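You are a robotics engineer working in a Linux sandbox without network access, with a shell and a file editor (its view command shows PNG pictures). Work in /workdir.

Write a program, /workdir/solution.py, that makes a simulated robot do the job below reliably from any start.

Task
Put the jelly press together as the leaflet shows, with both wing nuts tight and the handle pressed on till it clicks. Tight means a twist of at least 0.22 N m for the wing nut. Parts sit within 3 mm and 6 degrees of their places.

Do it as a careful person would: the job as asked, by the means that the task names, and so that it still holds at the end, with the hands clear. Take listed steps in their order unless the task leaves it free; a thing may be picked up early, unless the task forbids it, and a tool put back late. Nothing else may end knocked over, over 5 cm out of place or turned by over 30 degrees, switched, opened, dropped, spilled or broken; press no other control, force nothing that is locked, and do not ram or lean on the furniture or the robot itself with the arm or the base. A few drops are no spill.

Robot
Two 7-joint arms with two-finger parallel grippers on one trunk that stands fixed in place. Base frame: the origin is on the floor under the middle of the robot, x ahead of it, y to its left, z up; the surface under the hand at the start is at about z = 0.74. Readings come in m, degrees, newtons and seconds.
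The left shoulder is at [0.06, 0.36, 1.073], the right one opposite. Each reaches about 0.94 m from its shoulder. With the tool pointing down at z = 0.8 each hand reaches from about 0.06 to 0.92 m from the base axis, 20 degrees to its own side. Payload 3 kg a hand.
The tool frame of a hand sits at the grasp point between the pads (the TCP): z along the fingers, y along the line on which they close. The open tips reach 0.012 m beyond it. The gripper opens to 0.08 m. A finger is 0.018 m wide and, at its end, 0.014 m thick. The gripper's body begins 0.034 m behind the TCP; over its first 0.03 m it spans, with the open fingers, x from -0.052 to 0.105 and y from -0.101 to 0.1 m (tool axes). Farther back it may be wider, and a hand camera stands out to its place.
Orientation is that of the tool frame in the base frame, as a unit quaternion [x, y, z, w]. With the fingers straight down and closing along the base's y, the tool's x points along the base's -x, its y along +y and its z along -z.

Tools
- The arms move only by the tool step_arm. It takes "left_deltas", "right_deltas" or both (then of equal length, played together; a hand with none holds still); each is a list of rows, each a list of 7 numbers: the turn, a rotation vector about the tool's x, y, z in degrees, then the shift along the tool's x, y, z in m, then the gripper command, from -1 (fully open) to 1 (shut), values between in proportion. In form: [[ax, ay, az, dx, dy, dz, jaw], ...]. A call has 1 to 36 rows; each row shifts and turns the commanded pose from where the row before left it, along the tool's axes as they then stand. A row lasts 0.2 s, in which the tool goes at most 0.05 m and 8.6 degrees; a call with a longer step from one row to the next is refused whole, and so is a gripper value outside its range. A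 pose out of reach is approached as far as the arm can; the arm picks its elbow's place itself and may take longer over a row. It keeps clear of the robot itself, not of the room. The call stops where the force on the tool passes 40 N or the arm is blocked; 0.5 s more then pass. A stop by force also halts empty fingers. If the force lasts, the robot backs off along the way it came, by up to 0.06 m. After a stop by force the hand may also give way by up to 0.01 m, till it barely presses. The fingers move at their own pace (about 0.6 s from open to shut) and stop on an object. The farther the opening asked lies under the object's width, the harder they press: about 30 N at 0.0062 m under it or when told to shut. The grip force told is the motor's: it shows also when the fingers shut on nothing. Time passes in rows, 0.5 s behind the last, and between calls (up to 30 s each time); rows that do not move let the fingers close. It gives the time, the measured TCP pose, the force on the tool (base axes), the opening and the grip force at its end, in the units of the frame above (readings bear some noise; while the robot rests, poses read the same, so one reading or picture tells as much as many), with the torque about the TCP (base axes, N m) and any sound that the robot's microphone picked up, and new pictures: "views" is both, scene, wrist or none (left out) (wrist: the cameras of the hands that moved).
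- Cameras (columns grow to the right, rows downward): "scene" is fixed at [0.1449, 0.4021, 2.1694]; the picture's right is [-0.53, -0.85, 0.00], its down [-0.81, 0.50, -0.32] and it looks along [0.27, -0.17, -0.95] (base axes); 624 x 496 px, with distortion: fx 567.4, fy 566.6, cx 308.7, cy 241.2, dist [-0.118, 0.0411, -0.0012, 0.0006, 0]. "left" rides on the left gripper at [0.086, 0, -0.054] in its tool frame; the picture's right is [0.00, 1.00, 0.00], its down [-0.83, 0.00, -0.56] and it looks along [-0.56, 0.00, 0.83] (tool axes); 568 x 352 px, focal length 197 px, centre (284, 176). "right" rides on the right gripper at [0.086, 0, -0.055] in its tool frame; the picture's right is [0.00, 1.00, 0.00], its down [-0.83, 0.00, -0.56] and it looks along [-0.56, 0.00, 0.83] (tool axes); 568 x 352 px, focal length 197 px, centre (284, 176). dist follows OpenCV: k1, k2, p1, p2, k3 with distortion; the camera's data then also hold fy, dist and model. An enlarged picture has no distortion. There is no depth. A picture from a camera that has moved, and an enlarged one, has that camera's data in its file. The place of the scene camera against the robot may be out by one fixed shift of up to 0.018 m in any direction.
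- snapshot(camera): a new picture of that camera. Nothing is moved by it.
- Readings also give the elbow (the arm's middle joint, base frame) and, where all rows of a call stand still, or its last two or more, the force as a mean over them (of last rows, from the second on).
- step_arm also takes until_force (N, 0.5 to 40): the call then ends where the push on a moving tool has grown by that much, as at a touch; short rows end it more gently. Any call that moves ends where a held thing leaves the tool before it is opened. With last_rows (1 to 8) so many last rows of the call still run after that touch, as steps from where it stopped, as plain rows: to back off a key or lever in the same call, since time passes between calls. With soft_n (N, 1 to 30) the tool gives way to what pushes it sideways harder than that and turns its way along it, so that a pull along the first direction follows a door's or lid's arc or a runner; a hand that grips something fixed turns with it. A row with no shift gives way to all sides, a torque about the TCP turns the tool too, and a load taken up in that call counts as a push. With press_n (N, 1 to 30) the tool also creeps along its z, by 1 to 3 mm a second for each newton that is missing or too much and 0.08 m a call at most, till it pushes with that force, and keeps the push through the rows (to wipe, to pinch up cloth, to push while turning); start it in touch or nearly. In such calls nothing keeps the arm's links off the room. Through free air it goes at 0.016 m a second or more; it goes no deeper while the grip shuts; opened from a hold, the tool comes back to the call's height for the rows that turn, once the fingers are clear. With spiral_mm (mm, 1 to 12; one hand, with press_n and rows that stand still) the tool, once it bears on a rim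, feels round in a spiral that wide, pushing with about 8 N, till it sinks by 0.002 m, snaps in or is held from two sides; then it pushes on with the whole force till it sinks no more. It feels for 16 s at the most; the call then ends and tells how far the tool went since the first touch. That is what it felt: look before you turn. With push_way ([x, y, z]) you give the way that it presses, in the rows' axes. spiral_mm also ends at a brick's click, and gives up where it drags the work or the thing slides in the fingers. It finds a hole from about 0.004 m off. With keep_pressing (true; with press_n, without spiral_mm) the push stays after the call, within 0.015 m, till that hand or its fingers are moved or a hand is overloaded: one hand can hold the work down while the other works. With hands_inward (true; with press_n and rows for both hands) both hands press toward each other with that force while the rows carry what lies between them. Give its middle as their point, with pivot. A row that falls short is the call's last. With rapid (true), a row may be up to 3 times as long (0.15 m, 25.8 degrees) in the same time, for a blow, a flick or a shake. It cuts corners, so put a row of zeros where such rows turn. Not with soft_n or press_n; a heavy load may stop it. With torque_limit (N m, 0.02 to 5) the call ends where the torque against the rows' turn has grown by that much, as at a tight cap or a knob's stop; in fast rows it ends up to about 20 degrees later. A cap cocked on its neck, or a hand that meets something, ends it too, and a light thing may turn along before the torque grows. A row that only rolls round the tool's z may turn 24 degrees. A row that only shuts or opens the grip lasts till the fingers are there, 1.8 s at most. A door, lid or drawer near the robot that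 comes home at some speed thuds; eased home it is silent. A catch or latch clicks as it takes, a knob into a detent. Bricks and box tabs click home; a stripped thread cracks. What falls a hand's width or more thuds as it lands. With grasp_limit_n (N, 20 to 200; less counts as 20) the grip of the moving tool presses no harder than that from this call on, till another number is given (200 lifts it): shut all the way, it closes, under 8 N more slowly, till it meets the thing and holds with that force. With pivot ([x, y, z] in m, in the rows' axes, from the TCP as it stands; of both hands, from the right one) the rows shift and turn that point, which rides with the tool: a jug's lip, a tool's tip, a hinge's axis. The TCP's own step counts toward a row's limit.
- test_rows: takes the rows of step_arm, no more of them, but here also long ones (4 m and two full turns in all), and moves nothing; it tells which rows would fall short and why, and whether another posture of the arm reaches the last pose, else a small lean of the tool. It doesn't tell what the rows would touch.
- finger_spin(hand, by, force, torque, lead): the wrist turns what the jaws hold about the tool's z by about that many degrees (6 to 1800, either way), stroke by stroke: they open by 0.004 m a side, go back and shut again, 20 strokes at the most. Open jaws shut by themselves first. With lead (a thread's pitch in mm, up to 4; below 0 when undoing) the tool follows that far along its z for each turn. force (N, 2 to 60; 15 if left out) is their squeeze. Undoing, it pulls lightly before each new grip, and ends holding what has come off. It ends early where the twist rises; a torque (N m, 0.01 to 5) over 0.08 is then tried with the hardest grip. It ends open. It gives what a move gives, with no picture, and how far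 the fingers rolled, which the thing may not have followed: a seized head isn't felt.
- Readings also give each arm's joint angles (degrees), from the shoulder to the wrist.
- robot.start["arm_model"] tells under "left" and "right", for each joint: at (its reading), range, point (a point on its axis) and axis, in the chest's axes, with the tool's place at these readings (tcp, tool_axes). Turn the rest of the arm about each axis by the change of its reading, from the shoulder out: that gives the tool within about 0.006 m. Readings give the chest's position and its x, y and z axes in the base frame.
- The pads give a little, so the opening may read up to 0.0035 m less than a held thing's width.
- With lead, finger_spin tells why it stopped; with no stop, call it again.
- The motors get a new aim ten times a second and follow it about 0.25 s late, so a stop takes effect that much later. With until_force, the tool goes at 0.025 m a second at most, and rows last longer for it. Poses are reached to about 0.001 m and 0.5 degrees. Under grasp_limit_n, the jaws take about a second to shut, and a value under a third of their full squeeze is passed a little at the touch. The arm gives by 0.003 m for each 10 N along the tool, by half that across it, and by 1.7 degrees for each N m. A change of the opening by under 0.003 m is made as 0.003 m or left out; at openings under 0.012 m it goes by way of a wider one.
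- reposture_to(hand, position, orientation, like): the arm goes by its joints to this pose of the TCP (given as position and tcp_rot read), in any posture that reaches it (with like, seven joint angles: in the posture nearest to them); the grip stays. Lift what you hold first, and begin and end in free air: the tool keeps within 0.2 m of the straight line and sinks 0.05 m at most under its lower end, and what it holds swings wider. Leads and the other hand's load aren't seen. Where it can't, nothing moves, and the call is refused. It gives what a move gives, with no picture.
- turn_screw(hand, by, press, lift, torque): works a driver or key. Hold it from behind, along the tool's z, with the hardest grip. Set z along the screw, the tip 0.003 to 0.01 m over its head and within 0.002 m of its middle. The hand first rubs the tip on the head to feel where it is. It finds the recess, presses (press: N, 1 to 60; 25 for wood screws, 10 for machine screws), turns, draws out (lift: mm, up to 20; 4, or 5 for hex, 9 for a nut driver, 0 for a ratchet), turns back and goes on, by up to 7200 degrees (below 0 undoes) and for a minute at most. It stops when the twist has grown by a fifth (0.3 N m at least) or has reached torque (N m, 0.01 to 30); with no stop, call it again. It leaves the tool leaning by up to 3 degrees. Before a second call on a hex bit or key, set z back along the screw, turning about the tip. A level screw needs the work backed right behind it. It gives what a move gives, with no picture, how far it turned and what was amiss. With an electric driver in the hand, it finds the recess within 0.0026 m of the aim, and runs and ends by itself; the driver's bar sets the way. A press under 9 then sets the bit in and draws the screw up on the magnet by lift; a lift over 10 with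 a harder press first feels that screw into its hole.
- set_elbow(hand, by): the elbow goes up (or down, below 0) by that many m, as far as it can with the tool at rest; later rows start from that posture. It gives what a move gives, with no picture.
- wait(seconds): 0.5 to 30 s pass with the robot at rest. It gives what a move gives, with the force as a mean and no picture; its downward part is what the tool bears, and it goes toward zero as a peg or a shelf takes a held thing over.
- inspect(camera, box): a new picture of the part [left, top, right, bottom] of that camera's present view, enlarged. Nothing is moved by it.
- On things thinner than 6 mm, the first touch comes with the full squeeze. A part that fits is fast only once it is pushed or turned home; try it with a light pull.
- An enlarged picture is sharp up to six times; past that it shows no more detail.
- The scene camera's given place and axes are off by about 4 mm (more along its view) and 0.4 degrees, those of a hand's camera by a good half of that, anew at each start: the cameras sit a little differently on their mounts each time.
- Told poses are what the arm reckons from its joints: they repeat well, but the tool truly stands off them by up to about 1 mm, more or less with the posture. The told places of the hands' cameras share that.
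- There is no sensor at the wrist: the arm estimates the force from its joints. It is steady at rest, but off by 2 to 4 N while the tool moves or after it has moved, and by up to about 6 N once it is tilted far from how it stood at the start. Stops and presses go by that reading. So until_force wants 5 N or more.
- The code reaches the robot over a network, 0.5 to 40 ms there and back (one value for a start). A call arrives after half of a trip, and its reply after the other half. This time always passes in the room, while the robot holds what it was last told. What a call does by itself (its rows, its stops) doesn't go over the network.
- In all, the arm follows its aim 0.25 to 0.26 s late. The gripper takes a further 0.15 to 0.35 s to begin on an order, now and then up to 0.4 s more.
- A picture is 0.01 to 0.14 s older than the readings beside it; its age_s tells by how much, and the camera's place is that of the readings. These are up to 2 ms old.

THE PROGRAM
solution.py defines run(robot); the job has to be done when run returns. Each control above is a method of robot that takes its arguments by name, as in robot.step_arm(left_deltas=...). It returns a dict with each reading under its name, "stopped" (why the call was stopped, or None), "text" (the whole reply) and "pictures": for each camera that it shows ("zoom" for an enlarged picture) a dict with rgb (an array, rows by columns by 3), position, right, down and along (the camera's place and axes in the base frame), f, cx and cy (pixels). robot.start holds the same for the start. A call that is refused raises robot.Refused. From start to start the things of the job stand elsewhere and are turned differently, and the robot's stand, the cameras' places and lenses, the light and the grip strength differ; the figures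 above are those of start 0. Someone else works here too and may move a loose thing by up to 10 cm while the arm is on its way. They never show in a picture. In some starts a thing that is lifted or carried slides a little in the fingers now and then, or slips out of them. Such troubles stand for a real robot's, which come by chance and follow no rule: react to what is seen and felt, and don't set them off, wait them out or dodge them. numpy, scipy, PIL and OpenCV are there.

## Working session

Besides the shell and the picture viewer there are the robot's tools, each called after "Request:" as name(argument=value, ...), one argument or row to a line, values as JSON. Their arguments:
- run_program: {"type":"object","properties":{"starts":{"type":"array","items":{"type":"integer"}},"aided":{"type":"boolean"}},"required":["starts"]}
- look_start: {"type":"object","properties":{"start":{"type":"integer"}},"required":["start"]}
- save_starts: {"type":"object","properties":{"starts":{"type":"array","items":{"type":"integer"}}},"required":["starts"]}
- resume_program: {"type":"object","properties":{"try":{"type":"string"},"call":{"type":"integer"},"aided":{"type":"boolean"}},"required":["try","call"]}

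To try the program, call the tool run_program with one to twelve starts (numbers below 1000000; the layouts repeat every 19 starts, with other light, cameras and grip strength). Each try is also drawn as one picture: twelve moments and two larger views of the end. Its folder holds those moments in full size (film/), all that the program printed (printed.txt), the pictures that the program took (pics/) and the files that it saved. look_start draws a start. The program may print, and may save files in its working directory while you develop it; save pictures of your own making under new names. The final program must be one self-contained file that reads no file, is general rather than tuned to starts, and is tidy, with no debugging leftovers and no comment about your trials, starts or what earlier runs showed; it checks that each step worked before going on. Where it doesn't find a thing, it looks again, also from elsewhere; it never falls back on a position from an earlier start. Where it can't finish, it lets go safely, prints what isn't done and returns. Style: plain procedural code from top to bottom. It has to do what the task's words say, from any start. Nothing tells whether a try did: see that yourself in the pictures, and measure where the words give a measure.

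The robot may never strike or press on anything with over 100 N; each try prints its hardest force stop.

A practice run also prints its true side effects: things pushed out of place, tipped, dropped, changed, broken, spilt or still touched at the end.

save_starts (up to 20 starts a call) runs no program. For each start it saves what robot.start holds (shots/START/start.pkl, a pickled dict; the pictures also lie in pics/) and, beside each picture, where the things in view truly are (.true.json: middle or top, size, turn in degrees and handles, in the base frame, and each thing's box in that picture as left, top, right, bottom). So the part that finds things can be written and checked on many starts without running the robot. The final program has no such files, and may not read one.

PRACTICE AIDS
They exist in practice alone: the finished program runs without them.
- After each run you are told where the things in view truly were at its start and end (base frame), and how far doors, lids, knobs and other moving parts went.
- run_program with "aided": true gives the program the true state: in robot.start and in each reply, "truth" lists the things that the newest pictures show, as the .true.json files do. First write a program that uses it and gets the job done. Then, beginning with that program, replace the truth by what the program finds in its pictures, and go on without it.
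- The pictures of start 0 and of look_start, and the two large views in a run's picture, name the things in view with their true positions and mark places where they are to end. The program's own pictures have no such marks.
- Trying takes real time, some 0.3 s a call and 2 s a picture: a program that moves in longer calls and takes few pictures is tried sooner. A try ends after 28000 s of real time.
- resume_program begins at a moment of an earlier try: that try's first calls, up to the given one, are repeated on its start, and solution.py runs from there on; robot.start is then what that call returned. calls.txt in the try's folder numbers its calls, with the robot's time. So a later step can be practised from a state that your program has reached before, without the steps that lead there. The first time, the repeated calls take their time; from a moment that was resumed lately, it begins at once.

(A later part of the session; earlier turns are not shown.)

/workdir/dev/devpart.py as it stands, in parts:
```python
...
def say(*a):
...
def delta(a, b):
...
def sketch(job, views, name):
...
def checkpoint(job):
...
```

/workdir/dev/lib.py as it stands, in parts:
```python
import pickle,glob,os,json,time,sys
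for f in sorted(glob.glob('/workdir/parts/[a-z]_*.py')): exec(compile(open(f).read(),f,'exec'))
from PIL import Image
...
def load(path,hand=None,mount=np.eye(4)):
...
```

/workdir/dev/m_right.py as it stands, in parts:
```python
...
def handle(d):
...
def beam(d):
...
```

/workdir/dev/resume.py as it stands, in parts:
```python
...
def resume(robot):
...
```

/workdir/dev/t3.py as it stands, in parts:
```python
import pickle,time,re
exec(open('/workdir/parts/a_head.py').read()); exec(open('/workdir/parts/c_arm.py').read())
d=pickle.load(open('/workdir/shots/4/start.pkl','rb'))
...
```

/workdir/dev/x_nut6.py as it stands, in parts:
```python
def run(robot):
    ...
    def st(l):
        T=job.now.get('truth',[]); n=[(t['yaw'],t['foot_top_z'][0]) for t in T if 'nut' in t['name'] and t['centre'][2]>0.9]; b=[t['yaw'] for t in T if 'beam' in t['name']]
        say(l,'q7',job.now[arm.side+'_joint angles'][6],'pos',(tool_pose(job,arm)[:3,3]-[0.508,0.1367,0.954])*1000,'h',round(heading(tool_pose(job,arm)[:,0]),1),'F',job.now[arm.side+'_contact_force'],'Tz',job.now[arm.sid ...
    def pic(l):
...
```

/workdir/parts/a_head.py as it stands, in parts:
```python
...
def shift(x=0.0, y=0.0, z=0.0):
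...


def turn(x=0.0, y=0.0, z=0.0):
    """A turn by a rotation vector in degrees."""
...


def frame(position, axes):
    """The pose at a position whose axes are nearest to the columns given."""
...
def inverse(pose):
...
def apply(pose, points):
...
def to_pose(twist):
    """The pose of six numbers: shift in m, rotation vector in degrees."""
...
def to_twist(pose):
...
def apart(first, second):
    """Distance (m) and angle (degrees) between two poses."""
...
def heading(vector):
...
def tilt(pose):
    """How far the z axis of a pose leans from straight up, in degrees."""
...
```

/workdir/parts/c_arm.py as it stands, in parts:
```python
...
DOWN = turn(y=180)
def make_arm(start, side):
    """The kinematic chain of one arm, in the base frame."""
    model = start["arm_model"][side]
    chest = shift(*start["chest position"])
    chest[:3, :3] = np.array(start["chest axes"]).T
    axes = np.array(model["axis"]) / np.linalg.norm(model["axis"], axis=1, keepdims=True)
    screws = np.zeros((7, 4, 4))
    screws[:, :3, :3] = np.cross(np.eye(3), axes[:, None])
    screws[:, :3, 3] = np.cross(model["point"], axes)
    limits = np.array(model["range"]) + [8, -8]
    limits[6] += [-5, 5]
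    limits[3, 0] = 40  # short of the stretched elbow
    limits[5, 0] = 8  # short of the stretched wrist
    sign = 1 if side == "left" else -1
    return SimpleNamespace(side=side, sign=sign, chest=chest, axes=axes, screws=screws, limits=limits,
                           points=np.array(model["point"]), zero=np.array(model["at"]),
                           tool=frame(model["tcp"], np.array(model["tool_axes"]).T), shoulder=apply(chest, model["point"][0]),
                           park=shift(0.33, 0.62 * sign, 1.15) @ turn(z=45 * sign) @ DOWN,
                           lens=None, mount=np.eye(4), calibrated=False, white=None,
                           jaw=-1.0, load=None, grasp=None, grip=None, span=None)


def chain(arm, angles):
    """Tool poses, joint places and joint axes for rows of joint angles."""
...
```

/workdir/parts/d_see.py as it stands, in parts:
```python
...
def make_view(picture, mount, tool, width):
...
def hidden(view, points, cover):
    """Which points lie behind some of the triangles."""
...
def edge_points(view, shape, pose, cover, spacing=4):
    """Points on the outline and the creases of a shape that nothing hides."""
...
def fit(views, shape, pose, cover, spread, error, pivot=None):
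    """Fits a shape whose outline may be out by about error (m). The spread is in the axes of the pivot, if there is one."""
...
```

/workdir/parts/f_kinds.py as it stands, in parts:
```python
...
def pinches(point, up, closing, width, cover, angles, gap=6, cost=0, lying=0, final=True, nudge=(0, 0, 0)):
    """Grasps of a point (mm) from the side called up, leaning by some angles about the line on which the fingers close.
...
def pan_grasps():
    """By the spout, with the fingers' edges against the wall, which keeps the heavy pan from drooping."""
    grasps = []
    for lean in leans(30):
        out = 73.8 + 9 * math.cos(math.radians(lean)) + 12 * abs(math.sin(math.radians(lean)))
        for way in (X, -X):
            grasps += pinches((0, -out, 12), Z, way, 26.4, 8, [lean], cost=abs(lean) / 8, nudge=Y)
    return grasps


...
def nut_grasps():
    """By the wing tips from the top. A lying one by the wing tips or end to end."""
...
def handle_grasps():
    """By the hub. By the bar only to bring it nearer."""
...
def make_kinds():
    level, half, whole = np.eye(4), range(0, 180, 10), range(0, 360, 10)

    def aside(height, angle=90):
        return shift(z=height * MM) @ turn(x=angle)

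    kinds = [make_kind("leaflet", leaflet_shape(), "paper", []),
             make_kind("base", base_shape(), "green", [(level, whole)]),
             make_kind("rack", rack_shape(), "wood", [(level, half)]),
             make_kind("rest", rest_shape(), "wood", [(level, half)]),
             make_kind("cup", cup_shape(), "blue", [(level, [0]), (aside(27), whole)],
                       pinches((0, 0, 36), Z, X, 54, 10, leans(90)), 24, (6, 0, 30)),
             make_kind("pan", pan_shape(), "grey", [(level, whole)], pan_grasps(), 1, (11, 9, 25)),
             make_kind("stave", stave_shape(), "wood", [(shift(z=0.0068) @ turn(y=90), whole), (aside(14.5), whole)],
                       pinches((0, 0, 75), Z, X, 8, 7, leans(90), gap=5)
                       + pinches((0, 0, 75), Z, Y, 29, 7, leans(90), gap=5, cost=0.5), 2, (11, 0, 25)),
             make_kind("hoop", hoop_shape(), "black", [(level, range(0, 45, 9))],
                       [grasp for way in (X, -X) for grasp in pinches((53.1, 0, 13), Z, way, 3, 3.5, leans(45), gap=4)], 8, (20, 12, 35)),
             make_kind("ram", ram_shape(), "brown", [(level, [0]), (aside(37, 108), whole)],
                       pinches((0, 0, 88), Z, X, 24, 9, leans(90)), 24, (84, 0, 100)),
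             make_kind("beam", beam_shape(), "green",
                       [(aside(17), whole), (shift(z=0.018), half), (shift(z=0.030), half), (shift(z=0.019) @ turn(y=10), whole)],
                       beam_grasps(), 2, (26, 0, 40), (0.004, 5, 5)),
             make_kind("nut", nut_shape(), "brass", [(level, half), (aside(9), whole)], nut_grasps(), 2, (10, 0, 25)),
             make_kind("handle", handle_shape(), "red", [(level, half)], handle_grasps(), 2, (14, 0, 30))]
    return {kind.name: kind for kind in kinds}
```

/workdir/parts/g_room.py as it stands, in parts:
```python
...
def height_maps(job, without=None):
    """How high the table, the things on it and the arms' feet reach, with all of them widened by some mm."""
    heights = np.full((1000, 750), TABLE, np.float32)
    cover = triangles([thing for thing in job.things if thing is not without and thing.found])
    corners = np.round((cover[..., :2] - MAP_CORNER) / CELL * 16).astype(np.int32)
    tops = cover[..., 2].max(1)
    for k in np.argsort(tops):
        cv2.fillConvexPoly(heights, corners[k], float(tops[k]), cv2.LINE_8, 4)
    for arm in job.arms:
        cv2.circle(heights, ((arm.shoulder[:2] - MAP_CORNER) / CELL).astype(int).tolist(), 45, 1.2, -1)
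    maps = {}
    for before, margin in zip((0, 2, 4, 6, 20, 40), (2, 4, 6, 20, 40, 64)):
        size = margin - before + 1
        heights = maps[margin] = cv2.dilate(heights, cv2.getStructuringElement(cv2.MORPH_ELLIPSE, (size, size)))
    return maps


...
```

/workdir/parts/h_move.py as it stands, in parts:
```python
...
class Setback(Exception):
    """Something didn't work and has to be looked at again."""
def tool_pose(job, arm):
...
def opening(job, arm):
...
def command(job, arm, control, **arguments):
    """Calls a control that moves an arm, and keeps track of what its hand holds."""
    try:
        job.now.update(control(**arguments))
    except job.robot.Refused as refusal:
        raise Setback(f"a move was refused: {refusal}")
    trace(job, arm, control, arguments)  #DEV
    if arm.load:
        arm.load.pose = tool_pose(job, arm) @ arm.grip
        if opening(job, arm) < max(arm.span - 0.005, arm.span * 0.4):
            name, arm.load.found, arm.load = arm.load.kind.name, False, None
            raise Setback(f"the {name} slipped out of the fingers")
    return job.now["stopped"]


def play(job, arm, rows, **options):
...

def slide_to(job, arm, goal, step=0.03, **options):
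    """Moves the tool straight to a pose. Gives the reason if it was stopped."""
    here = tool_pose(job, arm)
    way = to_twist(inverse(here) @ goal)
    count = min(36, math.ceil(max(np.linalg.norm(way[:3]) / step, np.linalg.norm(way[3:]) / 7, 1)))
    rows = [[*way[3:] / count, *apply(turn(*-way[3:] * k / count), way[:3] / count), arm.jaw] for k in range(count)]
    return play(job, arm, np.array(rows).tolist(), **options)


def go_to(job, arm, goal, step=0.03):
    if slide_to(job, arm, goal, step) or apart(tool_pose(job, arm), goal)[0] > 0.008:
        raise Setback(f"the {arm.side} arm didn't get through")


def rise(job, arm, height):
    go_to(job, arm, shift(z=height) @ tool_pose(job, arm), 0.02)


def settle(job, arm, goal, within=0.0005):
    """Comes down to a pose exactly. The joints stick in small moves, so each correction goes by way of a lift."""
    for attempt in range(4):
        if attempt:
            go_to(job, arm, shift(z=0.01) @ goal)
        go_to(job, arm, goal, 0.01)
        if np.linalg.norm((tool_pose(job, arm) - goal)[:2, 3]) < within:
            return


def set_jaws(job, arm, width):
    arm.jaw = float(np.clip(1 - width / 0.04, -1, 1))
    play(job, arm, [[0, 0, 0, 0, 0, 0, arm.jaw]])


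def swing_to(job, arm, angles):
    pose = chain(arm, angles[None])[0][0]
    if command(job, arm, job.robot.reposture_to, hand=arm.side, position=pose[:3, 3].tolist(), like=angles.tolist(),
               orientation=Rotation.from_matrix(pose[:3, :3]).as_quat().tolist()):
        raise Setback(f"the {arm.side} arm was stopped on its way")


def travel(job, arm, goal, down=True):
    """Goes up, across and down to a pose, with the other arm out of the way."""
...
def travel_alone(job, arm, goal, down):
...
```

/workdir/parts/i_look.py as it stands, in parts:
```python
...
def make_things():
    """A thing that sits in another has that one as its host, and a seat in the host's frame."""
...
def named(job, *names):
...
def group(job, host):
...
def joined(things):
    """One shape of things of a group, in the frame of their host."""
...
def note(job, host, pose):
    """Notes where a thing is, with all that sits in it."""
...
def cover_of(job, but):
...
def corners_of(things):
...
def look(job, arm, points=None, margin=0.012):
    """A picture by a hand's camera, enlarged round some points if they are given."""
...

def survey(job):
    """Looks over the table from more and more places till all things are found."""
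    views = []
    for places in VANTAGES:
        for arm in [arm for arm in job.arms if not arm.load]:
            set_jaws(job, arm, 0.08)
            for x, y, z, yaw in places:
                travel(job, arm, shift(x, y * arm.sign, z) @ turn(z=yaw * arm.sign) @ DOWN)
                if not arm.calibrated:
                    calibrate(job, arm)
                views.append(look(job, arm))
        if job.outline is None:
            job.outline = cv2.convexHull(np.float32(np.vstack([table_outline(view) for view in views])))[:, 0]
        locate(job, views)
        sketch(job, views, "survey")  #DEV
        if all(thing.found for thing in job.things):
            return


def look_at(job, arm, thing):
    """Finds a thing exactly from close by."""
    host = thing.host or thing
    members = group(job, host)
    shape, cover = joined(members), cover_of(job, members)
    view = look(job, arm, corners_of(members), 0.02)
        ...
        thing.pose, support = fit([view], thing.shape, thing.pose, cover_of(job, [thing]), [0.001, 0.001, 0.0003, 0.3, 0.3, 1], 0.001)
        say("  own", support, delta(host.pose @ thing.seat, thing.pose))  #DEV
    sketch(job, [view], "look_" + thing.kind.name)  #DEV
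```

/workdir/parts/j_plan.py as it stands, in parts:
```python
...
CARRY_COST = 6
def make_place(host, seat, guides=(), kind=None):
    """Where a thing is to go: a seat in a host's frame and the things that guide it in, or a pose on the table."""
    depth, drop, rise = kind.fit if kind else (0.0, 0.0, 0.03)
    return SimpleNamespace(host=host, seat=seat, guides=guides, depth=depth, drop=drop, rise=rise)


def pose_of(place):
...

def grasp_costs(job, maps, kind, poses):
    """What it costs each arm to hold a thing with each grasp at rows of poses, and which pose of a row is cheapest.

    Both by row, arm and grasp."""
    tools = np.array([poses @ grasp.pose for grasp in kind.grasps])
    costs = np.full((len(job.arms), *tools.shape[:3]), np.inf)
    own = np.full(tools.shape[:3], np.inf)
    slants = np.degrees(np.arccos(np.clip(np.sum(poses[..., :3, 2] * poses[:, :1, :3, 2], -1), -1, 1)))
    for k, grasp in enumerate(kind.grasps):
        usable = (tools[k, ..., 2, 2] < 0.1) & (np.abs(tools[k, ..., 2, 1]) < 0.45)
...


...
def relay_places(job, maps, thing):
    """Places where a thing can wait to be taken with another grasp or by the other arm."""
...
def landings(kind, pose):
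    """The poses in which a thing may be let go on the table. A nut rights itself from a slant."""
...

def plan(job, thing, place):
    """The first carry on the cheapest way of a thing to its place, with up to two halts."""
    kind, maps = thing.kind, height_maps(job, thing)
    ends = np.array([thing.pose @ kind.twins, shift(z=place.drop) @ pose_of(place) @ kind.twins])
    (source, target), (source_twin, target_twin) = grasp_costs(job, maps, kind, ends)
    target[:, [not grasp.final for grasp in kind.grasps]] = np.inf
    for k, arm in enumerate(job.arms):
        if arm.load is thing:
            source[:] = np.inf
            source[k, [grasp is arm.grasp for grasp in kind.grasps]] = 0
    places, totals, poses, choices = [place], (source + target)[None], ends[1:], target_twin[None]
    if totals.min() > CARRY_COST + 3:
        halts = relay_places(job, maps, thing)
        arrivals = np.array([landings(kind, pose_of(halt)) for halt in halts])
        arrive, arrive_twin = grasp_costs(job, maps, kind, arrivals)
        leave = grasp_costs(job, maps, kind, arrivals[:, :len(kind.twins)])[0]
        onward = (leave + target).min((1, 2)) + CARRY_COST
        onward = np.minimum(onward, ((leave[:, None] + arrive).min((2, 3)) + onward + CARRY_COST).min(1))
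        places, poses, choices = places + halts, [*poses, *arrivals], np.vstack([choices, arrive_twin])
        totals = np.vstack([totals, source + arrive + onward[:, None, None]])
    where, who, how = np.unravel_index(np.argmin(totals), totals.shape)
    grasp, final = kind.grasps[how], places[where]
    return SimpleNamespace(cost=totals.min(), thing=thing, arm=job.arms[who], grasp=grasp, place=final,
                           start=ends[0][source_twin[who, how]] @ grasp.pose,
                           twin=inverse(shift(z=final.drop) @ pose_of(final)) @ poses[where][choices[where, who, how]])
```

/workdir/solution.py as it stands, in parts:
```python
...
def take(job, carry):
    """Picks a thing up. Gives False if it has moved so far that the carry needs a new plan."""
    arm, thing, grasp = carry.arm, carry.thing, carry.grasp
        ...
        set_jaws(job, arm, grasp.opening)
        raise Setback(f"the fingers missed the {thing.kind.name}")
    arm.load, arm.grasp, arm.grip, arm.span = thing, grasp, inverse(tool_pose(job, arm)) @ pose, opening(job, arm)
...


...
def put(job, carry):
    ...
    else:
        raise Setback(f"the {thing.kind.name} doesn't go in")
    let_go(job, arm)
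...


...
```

View /workdir/tmp/s.png

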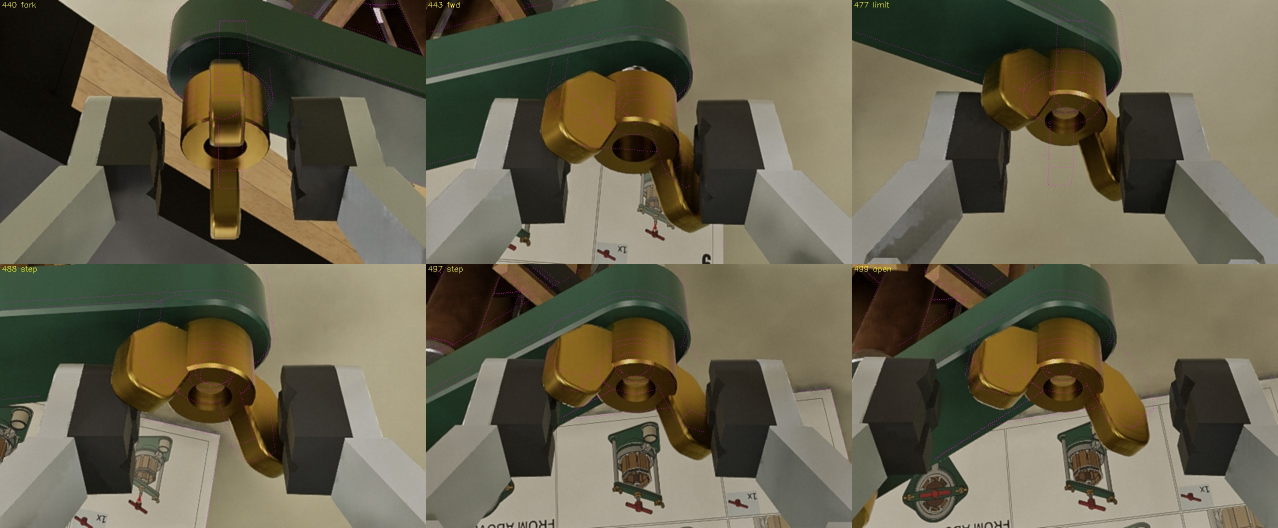

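```bash
cd /workdir && cp -r parts tmp/parts_017 && python - <<'E'
def sub(p,a,b):
    p='/workdir/parts/'+p; s=open(p).read(); assert a in s,(p,a); open(p,'w').write(s.replace(a,b))
sub('c_arm.py',"jaw=-1.0, load","aim=None, jaw=-1.0, load")
# moving
sub('h_move.py','''    """Calls a control that moves an arm, and keeps track of what its hand holds."""
    try:
        job.now.update(control(**arguments))
''','''    """Calls a control that moves an arm, and keeps track of what its hand holds."""
    try:
        job.now.update(control(**arguments))
''')
sub('h_move.py','''            name, arm.load.found, arm.load = arm.load.kind.name, False, None
            raise Setback(f"the {name} slipped out of the fingers")
''','''            lost, arm.load, arm.aim = arm.load, None, None
            lost.pose, lost.found = None, False
            raise Setback(f"the {lost.kind.name} slipped out of the fingers")
''')
s=open('parts/h_move.py').read()
a=s.index('def slide_to'); b=s.index('def set_jaws')
s=s[:a]+'''def slide_to(job, arm, goal, step=0.03, **options):
    """Moves the tool straight to a pose. Gives the reason if it was stopped."""
    here = tool_pose(job, arm)
    if arm.aim is not None:  # rows go on from the last aim, round which the readings scatter
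        here = arm.aim @ to_pose(to_twist(inverse(arm.aim) @ here) / 3)
    way = to_twist(inverse(here) @ goal)
    count = min(36, math.ceil(max(np.linalg.norm(way[:3]) / step, np.linalg.norm(way[3:]) / 7, 1)))
    rows = [[*way[3:] / count, *apply(turn(*-way[3:] * k / count), way[:3] / count), arm.jaw] for k in range(count)]
    stop = play(job, arm, np.array(rows).tolist(), **options)
    arm.aim = None if stop or apart(tool_pose(job, arm), goal)[0] > 0.004 else goal
    return stop


def go_to(job, arm, goal, step=0.03, **options):
    if slide_to(job, arm, goal, step, **options) or apart(tool_pose(job, arm), goal)[0] > 0.008:
        raise Setback(f"the {arm.side} hand didn't get through")


def rise(job, arm, height, step=0.02):
    go_to(job, arm, shift(z=height) @ tool_pose(job, arm), step)


def wrist_angle(job, arm):
    """How far the last joint is from the middle of its range, counted about the tool's z."""
    return (job.now[arm.side + "_joint angles"][6] - arm.limits[6].mean()) * round(arm.axes[6] @ arm.tool[:3, 2])


def roll(job, arm, angle, step=20, **options):
    """Turns the tool about its z. Gives the reason if it was stopped."""
    count = math.ceil(abs(angle) / step + 0.001)
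    stop = play(job, arm, [[0, 0, angle / count, 0, 0, 0, arm.jaw]] * count, **options)
    arm.aim = None if stop or arm.aim is None else arm.aim @ turn(z=angle)
    return stop


'''+s[b:]
s=s.replace('''    pose = chain(arm, angles[None])[0][0]
    if command(''','''    pose, arm.aim = chain(arm, angles[None])[0][0], None
    if command(''')
open('parts/h_move.py','w').write(s)
sub('g_room.py',"if thing is not without and thing.found])","if thing is not without and thing.pose is not None])")
sub('f_kinds.py','''        for way in (X, -X):
            grasps += pinches((0, -out, 12), Z, way, 26.4, 8, [lean], cost=abs(lean) / 8, nudge=Y)''','''        for way, cost in ((X, 3), (-X, 0)):  # the first way round, the pan hides all else from the camera
            grasps += pinches((0, -out, 12), Z, way, 26.4, 8, [lean], cost=cost + abs(lean) / 8, nudge=Y)''')
sub('f_kinds.py',"nut_grasps(), 2, (10, 0, 25))","nut_grasps(), 2, (10, 7, 25))")
sub('f_kinds.py',"handle_grasps(), 2, (14, 0, 30))","handle_grasps(), 2, (14, 0, 30))")
# survey
sub('i_look.py','''def survey(job):
    """Looks over the table from more and more places till all things are found."""''','''def survey(job, wanted):
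    """Looks over the table from more and more places till the wanted things are found."""''')
sub('i_look.py',"if all(thing.found for thing in job.things):","if all(thing.found for thing in wanted):")
sub('i_look.py','''        say("  own", support, delta(host.pose @ thing.seat, thing.pose))  #DEV
''','''        say("  own", support, delta(host.pose @ thing.seat, thing.pose))  #DEV
        if support < 0.5:
            thing.host, thing.pose, thing.found = None, None, False
            raise Setback(f"the {thing.kind.name} isn't in the {host.kind.name}")
''')
# planning with the grip as it is
sub('j_plan.py','''def grasp_costs(job, maps, kind, poses):''','''def grasp_costs(job, maps, kind, grasps, poses):''')
sub('j_plan.py',"for grasp in kind.grasps])\n    costs","for grasp in grasps])\n    costs")
sub('j_plan.py',"for k, grasp in enumerate(kind.grasps):","for k, grasp in enumerate(grasps):")
s=open('parts/j_plan.py').read()
s=s[:s.index('def plan(')]+'''def plan(job, thing, place):
    """The first carry on the cheapest way of a thing to its place, with up to two halts. With no place, to any halt."""
    kind, maps = thing.kind, height_maps(job, thing)
    holder = next((arm for arm in job.arms if arm.load is thing), None)
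    grasps = kind.grasps + ([SimpleNamespace(**{**vars(holder.grasp), "pose": inverse(holder.grip)})] if holder else [])
    ends = np.array([thing.pose @ kind.twins, (shift(z=place.drop) @ pose_of(place) if place else thing.pose) @ kind.twins])
    (source, target), (source_twin, target_twin) = grasp_costs(job, maps, kind, grasps, ends)
    target[:, [not (place and grasp.final) for grasp in grasps]] = np.inf
    if holder:
        source[:] = np.inf
        source[job.arms.index(holder), -1] = 0
    places, totals, poses, choices = [place], (source + target)[None], ends[1:], target_twin[None]
    if totals.min() > CARRY_COST + 3:
        halts = relay_places(job, maps, thing)
        arrivals = np.array([landings(kind, pose_of(halt)) for halt in halts])
        arrive, arrive_twin = grasp_costs(job, maps, kind, grasps, arrivals)
        leave = grasp_costs(job, maps, kind, grasps, arrivals[:, :len(kind.twins)])[0]
        onward = (leave + target).min((1, 2)) + CARRY_COST
        onward = np.minimum(onward, ((leave[:, None] + arrive).min((2, 3)) + onward + CARRY_COST).min(1))
        places, poses, choices = places + halts, [*poses, *arrivals], np.vstack([choices, arrive_twin])
        totals = np.vstack([totals, source + arrive + (onward[:, None, None] if place else 0)])
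    where, who, how = np.unravel_index(np.argmin(totals), totals.shape)
    if totals.min() == np.inf:
        return SimpleNamespace(cost=np.inf)
    return SimpleNamespace(cost=totals.min(), thing=thing, arm=job.arms[who], grasp=grasps[how], place=places[where],
                           start=ends[0][source_twin[who, how]] @ grasps[how].pose,
                           twin=inverse(shift(z=places[where].drop) @ pose_of(places[where])) @ poses[where][choices[where, who, how]])
'''
s=s.replace("source[job.arms.index(holder), -1] = 0","source[[arm is holder for arm in job.arms], -1] = 0")
open('parts/j_plan.py','w').write(s)
E
cat > parts/k_work.py <<'E'


# ---------------------------------------------------------------- taking and putting

TOUCH = 8  # N
WING_TIPS, FORK = 0.054, 0.026  # openings that clear a nut's wings, and that clear only its hub


def nearest_twin(kind, pose, like):
    return min(pose @ kind.twins, key=lambda twin: apart(twin, like)[1])


def take(job, carry):
    """Picks a thing up. Gives False if it has moved so far that the carry needs a new plan."""
    arm, thing, grasp = carry.arm, carry.thing, carry.grasp
    set_jaws(job, arm, grasp.opening)
    travel(job, arm, shift(z=0.07) @ carry.start)
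    look_at(job, arm, thing)
    pose = nearest_twin(thing.kind, thing.pose, carry.start @ inverse(grasp.pose))
    goal = pose @ grasp.pose
    distance, angle = apart(goal, carry.start)
    if distance > 0.015 or angle > 15:
        return False
    nudge = pose[:3, :3] @ grasp.nudge
    for height in (0.035, 0):
        go_to(job, arm, shift(z=height) @ shift(*-0.003 * nudge) @ goal, 0.005, until_force=TOUCH)
    view = look(job, arm, corners_of([thing]))
    seen, support = fit([view], thing.shape, pose, cover_of(job, [thing]), [0.001, 0.001, 0.001, 1, 1, 1], 0.0015)
    say("  between", support, delta(pose, seen))  #DEV
    sketch(job, [view], "between_" + thing.kind.name)  #DEV
    if support < 0.5:
        raise Setback(f"the {thing.kind.name} isn't between the fingers")
    if nudge.any():
        go_to(job, arm, shift(*0.002 * nudge) @ goal, 0.003)
        pose = tool_pose(job, arm) @ inverse(grasp.pose)
    set_jaws(job, arm, 0)
    say("gripped", thing.kind.name, grasp.width * 1000, opening(job, arm) * 1000, delta(goal, tool_pose(job, arm)))  #DEV
    if not -0.005 < opening(job, arm) - grasp.width < 0.004 or opening(job, arm) < 0.001:
        set_jaws(job, arm, grasp.opening)
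        raise Setback(f"the fingers missed the {thing.kind.name}")
    arm.load, arm.grasp, arm.grip, arm.span = thing, grasp, inverse(tool_pose(job, arm)) @ pose, opening(job, arm)
    thing.host = None
    rise(job, arm, 0.02, 0.005)
    return True


def sight_load(job, arm, view, error):
    """Finds how the held thing sits in the fingers, also where it has slid or swung in them."""
    thing, tool, cover = arm.load, tool_pose(job, arm), cover_of(job, [arm.load])
    spread = [0.003, 0.0007, 0.002, 2, 5, 1.5]
    pose, support = fit([view], thing.shape, thing.pose, cover, spread, error, tool)
    say("  load", support, delta(tool, pose @ inverse(arm.grip)))  #DEV
    if support < 0.7:
        for drop, swing in [(drop, swing) for drop in (0, 0.005, 0.01) for swing in (0, -8, 8, -18, 18, -30, 30)]:
            other = fit([view], thing.shape, shift(z=-drop) @ tool @ turn(y=swing) @ arm.grip, cover, spread, 0.003, tool)
            if other[1] > support + 0.03:
                pose, support = other
        say("  load again", support, delta(tool, pose @ inverse(arm.grip)))  #DEV
    if support < 0.4:
        raise Setback(f"the {thing.kind.name} doesn't show in the fingers")
    thing.pose, arm.grip = pose, inverse(tool) @ pose


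def sight_place(job, place, view, error):
    """Finds exactly where a seat is, from the things round it, unless they are hidden."""
    guides = [thing for thing in group(job, place.host) if thing.kind.name in place.guides]
    shape, cover = joined(guides), cover_of(job, guides)
    if len(edge_points(view, shape, place.host.pose, cover)[0]) < 40:
        return
    pose, support = fit([view], shape, place.host.pose, cover, [0.006, 0.006, 0.0007, 0.1, 0.1, 2], error,
                        shift(*pose_of(place)[:3, 3]))
    say("  place", support, delta(pose_of(place), pose @ place.seat))  #DEV
    if support < 0.4:
        raise Setback(f"the {place.host.kind.name} isn't where it was")
    note(job, place.host, pose)


def tool_goal(carry, height=0.0):
    """Where the tool has to be for the held thing to be some way over its place."""
    return shift(z=height) @ pose_of(carry.place) @ carry.twin @ inverse(carry.arm.grip)


def height_over(job, carry):
    return tool_pose(job, carry.arm)[2, 3] - tool_goal(carry)[2, 3]


def take_aim(job, carry, error):
    """Looks at the held thing and at its place. Gives False if it has shifted so far that the carry needs a new plan."""
    arm, thing, place = carry.arm, carry.thing, carry.place
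    view = look(job, arm, np.vstack([corners_of([thing]), apply(pose_of(place), thing.shape.points)]))
    sight_load(job, arm, view, error)
    if place.host:
        sight_place(job, place, view, error)
    sketch(job, [view], "aim_" + thing.kind.name)  #DEV
    distance, angle = apart(inverse(arm.grip), carry.grasp.pose)
    return distance < 0.006 and angle < 8


def catch_thread(job, carry):
    """Turns a nut that bears on its stud, and tries with a light pull whether the thread has taken it."""
    arm = carry.arm
    go_to(job, arm, tool_goal(carry, height_over(job, carry) - 0.0015))
    for _ in range(3):
        roll(job, arm, 80, 10, torque_limit=0.6)
        go_to(job, arm, (tool_pose(job, arm) if arm.aim is None else arm.aim) @ shift(z=0.0003))
    here = tool_pose(job, arm)
    slide_to(job, arm, shift(z=0.007) @ here, 0.001, until_force=7)
    lifted = tool_pose(job, arm)[2, 3] - here[2, 3]
    say("  pull", lifted * 1000, job.now[arm.side + "_contact_force"], height_over(job, carry) * 1000)  #DEV
    return lifted < 0.003


def put(job, carry):
    """Brings the held thing to its place, lowers it in and lets go. Gives False if the carry needs a new plan."""
    arm, thing, place = carry.arm, carry.thing, carry.place
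    screwed = place.host and thing.kind.name == "nut"
    travel(job, arm, tool_goal(carry, place.rise), down=False)
    if not take_aim(job, carry, 0.005):
        return False
    go_to(job, arm, tool_goal(carry, max(place.rise, height_over(job, carry))))
    go_to(job, arm, tool_goal(carry, place.rise), 0.02)
    for aside in ((0, 0), (0, 0), (1, 0), (-1, 0), (0, 1), (0, -1)):
        if screwed:
            roll(job, arm, -120 - wrist_angle(job, arm))
            carry.twin = turn(z=heading((inverse(pose_of(place)) @ thing.pose)[:, 0]))
        if place.host and not take_aim(job, carry, 0.002):
            return False
        offset = shift(*np.array(aside) * 0.0012)
        go_to(job, arm, offset @ tool_goal(carry, place.depth + 0.005), 0.01)
        say("  above", delta(tool_goal(carry, place.depth + 0.005), tool_pose(job, arm)))  #DEV
        slide_to(job, arm, offset @ tool_goal(carry, place.drop or -0.002), 0.002, until_force=TOUCH)
        say("  down", delta(tool_goal(carry), tool_pose(job, arm)), job.now[arm.side + "_contact_force"])  #DEV
        if catch_thread(job, carry) if screwed else not place.host or height_over(job, carry) < place.drop + place.slack:
            break
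        rise(job, arm, place.rise - height_over(job, carry), 0.01)
    else:
        raise Setback(f"the {thing.kind.name} doesn't go in")
    arm.load = None
    if not place.host:
        thing.pose = pose_of(place)
    set_jaws(job, arm, arm.grasp.opening)
    rise(job, arm, 0.06)
    return True


def sight_seat(job, arm, thing, place, guess):
    """Looks at a thing in its seat. Gives its pose in the seat's frame."""
    thing.pose = guess
    view = look(job, arm, corners_of([thing]), 0.02)
    sight_place(job, place, view, 0.002)
    thing.pose, support = fit([view], thing.shape, guess, cover_of(job, [thing]), [0.002, 0.002, 0.003, 3, 3, 5], 0.003)
    say("  seated", support, delta(nearest_twin(thing.kind, pose_of(place), guess), thing.pose))  #DEV
    sketch(job, [view], "seated_" + thing.kind.name)  #DEV
    if support < 0.5:
        thing.host, thing.found = None, False
        raise Setback(f"the {thing.kind.name} doesn't show in its seat")
    return inverse(pose_of(place)) @ thing.pose


def check_seat(job, carry):
    """Notes a thing as fitted if it shows in its seat. If not, it stays loose where it is."""
    thing, place = carry.thing, carry.place
    screwed = thing.kind.name == "nut"
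    seen = sight_seat(job, carry.arm, thing, place, thing.pose if screwed else pose_of(place) @ carry.twin)
    twist = 0 if screwed or len(thing.kind.twins) > 8 else apart(nearest_twin(thing.kind, seen, np.eye(4)), np.eye(4))[1]
    if np.linalg.norm(seen[:2, 3]) > 0.0025 or seen[2, 3] > (0.01 if screwed else place.slack) or max(tilt(seen), twist) > 5:
        raise Setback(f"the {thing.kind.name} doesn't sit right")
    thing.host, thing.seat = place.host, place.seat @ shift(z=seen[2, 3]) @ turn(z=heading(seen[:, 0])) if screwed else place.seat
    note(job, place.host, place.host.pose)


# ---------------------------------------------------------------- making fast

def tighten(job, arm, nut, place):
    """Runs a nut down with the fingers as a fork against its wings, half a turn at a time, till the twist stops it twice."""
    over = pose_of(place) @ shift(z=0.023) @ DOWN
    set_jaws(job, arm, WING_TIPS)
    if np.linalg.norm(tool_pose(job, arm)[:3, 3] - over[:3, 3]) > 0.08:
        travel(job, arm, shift(z=0.05) @ over)
    sight_seat(job, arm, nut, place, nut.pose)
    across = heading((inverse(tool_pose(job, arm)) @ nut.pose)[:, 0]) + wrist_angle(job, arm)
    first = (across + 155) % 180 - 155
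    roll(job, arm, first - wrist_angle(job, arm))
    over = frame(apply(pose_of(place), [0, 0, 0.023]), (turn(z=heading(tool_pose(job, arm)[:, 0]) + 180) @ DOWN)[:3, :3])
    go_to(job, arm, shift(z=0.03) @ over)
    go_to(job, arm, over, 0.005, until_force=TOUCH)
    stroke = min(130 - first, 225)
    for _ in range(22):
        set_jaws(job, arm, FORK)
        stop = roll(job, arm, stroke, 12, torque_limit=0.8)
        if stop:
            roll(job, arm, -15)
            stop = roll(job, arm, 40, 4, torque_limit=0.8)
        pushed = tool_pose(job, arm) @ turn(z=-45)
        if stop:
            roll(job, arm, -10)
        set_jaws(job, arm, WING_TIPS)
        if stop:
            break
        across = heading((inverse(tool_pose(job, arm)) @ pushed)[:, 0]) + wrist_angle(job, arm)
        first = (across + 155) % 180 - 155
        stroke = min(130 - first, 225)
        roll(job, arm, first - wrist_angle(job, arm))
    rise(job, arm, 0.04)
    seen = sight_seat(job, arm, nut, place, frame(pose_of(place)[:3, 3], (pushed @ DOWN)[:3, :3]))
    nut.seat = place.seat @ shift(z=max(0, seen[2, 3])) @ turn(z=heading(seen[:, 0]))
    if not stop or seen[2, 3] > 0.002:
        raise Setback("the nut isn't tight")


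def press_home(job, arm, handle, place):
    """Presses the handle down with the shut fingers till it clicks."""
    over = frame(apply(pose_of(place), [0, 0, 0.04]), (turn(z=heading(tool_pose(job, arm)[:, 0]) + 180) @ DOWN)[:3, :3])
    go_to(job, arm, shift(z=0.035) @ over)
    set_jaws(job, arm, 0)
    for force in (10, 15, 20, 25, 30, 35):
        slide_to(job, arm, shift(z=-0.015) @ over, 0.002, until_force=force)
        say("  press", force, delta(over, tool_pose(job, arm)), job.now[arm.side + "_contact_force"], str([l for l in job.now["text"].split("\n") if not l.startswith(("left", "right", "chest", "clock", "stopped"))]))  #DEV
        go_to(job, arm, shift(z=0.01) @ over)
    rise(job, arm, 0.03)
    set_jaws(job, arm, 0.06)
    sight_seat(job, arm, handle, place, handle.pose)
E
cat > parts/l_steps.py <<'E'


# ---------------------------------------------------------------- the job

def begin(robot):
    job = SimpleNamespace(robot=robot, now=dict(robot.start), things=make_things(), outline=None,
                          arms=[make_arm(robot.start, side) for side in ("left", "right")])
    for arm in job.arms:
        arm.lens = make_view(robot.start["pictures"][arm.side], np.eye(4), np.eye(4), 0.08)
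        arm.lens.camera = inverse(tool_pose(job, arm)) @ arm.lens.camera
        arm.lens.eye = arm.lens.camera[:3, 3]
    return job


def leaflet_steps(job):
    """The parts and their places, in the leaflet's order."""
    base, = named(job, "base")
    steps = [("cup", shift(0, -0.118, 0.010), ("base",)), ("pan", shift(z=0.064), ("base",))]
    steps += [("stave", turn(z=angle) @ shift(0.047, 0, 0.080), ("pan",)) for angle in (0, 180, 45, 135, 225, 315, 90, 270)]
    steps += [("hoop", shift(z=0.144), ("stave",)), ("ram", shift(z=0.080), ("stave", "hoop")), ("beam", shift(z=0.198), ("base",))]
    steps += [("nut", shift(x, 0, 0.214), ("base", "beam")) for x in (-0.095, 0.095)] + [("handle", shift(z=0.249), ("beam",))]
    return [(name, make_place(base, seat, guides, named(job, name)[0].kind)) for name, seat, guides in steps]


def recover(job, name):
    """Backs the hands off and looks over the table again."""
    for arm in job.arms:
        if tool_pose(job, arm)[2, 3] < 1.05:
            rise(job, arm, 0.04, 0.01)
    survey(job, named(job, "base", name))


def fitted(job, name, place):
    """The part that sits in a place, if there is one."""
    return next((thing for thing in named(job, name)
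                 if thing.host is place.host and np.allclose(thing.seat[:2, 3], place.seat[:2, 3], atol=0.005)), None)


def next_carry(job, name, place):
    loose = [arm.load for arm in job.arms if arm.load]
    loose = loose or [thing for thing in named(job, name) if thing.found and thing.host is not place.host]
    if not loose or not place.host.found:
        raise Setback(f"the {name if place.host.found else 'base'} isn't in sight")
    carry = min([plan(job, thing, place) for thing in loose[:3]], key=lambda carry: carry.cost)
    if carry.cost == np.inf:
        raise Setback(f"no hand can bring the {name} to its place")
    say("PLAN", name, carry.cost, carry.arm.side, carry.grasp.width * 1000, carry.grasp.cost, carry.place is place, carry.start)  #DEV
    return carry


def do_step(job, name, place):
    """Brings a part to its place, by as many carries as it takes, and makes it fast. Tells whether that worked."""
    lost, arm = False, job.arms[0]
    for _ in range(12):
        try:
            if lost:
                recover(job, name)
            lost = False
            checkpoint(job)  #DEV
            if not fitted(job, name, place):
                carry = next_carry(job, name, place)
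                arm = carry.arm
                if (arm.load or take(job, carry)) and put(job, carry) and carry.place.host:
                    check_seat(job, carry)
            part = fitted(job, name, place)
            if part:
                checkpoint(job)  #DEV
                if name == "nut":
                    tighten(job, arm, part, place)
                if name == "handle":
                    press_home(job, arm, part, place)
                return True
        except Setback as setback:
            print(f"Looking again: {setback}.")
            say("SETBACK", str(setback))  #DEV
            lost = True
    return False


def clear_away(job):
    """Puts down what a hand still holds, and parks both hands."""
    for arm in sorted(job.arms, key=lambda arm: -tool_pose(job, arm)[2, 3]):
        try:
            if arm.load:
                carry = plan(job, arm.load, None)
                if carry.cost < np.inf:
                    put(job, carry)
            travel_alone(job, arm, arm.park, True)
        except Setback as setback:
            print(f"While clearing away: {setback}.")


def assemble(job):
    steps = leaflet_steps(job)
    steps = [step for k, step in enumerate(steps) if not fitted(job, *step) or k == getattr(job, "redo", None)]  #DEV
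    while steps and do_step(job, *steps[0]):
        steps.pop(0)
    clear_away(job)
    print("Not done: " + ", ".join(name for name, _ in steps) if steps else "The press is put together.")


def run(robot):
    job = begin(robot)
    for arm in job.arms:
        rise(job, arm, 1.17 - tool_pose(job, arm)[2, 3])
    survey(job, job.things)
    assemble(job)
E
python - <<'E'
def sub(p,a,b):
    p='/workdir/parts/'+p; s=open(p).read(); assert a in s,(p,a); open(p,'w').write(s.replace(a,b))
sub('j_plan.py','''    depth, drop, rise = kind.fit if kind else (0.0, 0.0, 0.03)
    return SimpleNamespace(host=host, seat=seat, guides=guides, depth=depth, drop=drop, rise=rise)''','''    depth, drop, rise = kind.fit if kind else (0.0, 0.0, 0.03)
    slack = 0.008 if kind and kind.name == "handle" else 0.003
    return SimpleNamespace(host=host, seat=seat, guides=guides, depth=depth, drop=drop, rise=rise, slack=slack)''')
sub('f_kinds.py',"nut_grasps(), 2, (10, 7, 25))","nut_grasps(), 2, (10, 4, 25))")
E
python - <<'E'
import sys; sys.path.insert(0,'/workdir/dev')
from lib import *
for g in pan_grasps():
    if g.cost in(0,3): print(g.cost,g.pose[:3,0])
E
cat > dev/x_go.py <<'E'
def run(robot):
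    job=resume(robot); base,=named(job,'base'); beam,=named(job,'beam'); beam.host,beam.seat=base,shift(z=0.198); note(job,base,base.pose)
    assemble(job)
E
python dev/mkresume.py 017_start16 356 && python build.py dev/resume.py dev/x_go.py
```

```text
3.0 [0. 1. 0.]
0.0 [ 0. -1.  0.]
1555 lines
```

Request:
resume_program(
  try="017_start16",
  call=356,
  aided=true,
)

```text
start 16: the program ran to its end; ended at 1487 s after 581 calls; force stops 0; side effects: none; picture: runs/027_start16/film.png
truly, at the start (base frame, m): press base middle [0.508, 0.035, 0.852], turned -69.0 degrees; juice cup middle [0.513, 0.35, 0.763], turned 99.0 degrees; juice pan middle [0.659, 0.289, 0.752], turned -90.0 degrees; oak stave middle [0.398, -0.185, 0.794], turned -5.0 degrees; oak stave middle [0.393, -0.247, 0.794], turned -5.0 degrees; oak stave middle [0.387, -0.309, 0.794], turned -5.0 degrees; oak stave middle [0.382, -0.371, 0.794], turned -5.0 degrees; oak stave middle [0.458, -0.191, 0.794], turned -5.0 degrees; oak stave middle [0.453, -0.253, 0.794], turned -5.0 degrees; oak stave middle [0.447, -0.314, 0.794], turned -5.0 degrees; oak stave middle [0.441, -0.376, 0.794], turned -5.0 degrees; basket hoop middle [0.596, -0.253, 0.748], turned -87.0 degrees; press ram middle [0.407, 0.265, 0.788], turned 175.0 degrees; cross beam middle [0.631, -0.464, 0.793], turned -27.0 degrees; wing nut middle [0.82, 0.452, 0.749], turned -99.0 degrees; wing nut middle [0.708, -0.097, 0.749], turned -19.0 degrees
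truly, at the end (base frame, m): press base middle [0.508, 0.035, 0.852], turned -69.0 degrees; juice cup middle [0.432, 0.007, 0.774], turned -29.0 degrees; juice pan middle [0.53, 0.043, 0.816], turned -69.0 degrees; oak stave middle [0.5, 0.066, 0.856], turned -24.0 degrees; oak stave middle [0.585, 0.028, 0.856], turned -24.0 degrees; oak stave middle [0.586, 0.064, 0.856], turned 21.0 degrees; oak stave middle [0.498, 0.03, 0.856], turned 20.0 degrees; oak stave middle [0.523, 0.004, 0.856], turned 66.0 degrees; oak stave middle [0.562, 0.09, 0.856], turned 65.0 degrees; oak stave middle [0.526, 0.091, 0.856], turned -69.0 degrees; oak stave middle [0.559, 0.004, 0.856], turned 111.0 degrees; basket hoop middle [0.543, 0.047, 0.892], turned -24.0 degrees; press ram middle [0.542, 0.047, 0.868], turned 164.0 degrees; cross beam middle [0.542, 0.048, 0.961], turned -69.0 degrees; wing nut middle [0.509, 0.137, 0.965], turned -108.0 degrees; wing nut middle [0.576, -0.041, 0.965], turned 56.0 degrees
Looking again: the handle doesn't go in.
Looking again: the handle doesn't go in.
Looking again: the handle doesn't go in.
Looking again: the right hand didn't get through.
Looking again: the right hand didn't get through.
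Looking again: the right hand didn't get through.
Looking again: the right hand didn't get through.
Looking again: the right hand didn't get through.
Looking again: the right hand didn't get through.
Looking again: the right hand didn't get through.
Looking again: the right hand didn't get through.
Looking again: the right hand didn't get through.
Not done: handle
```

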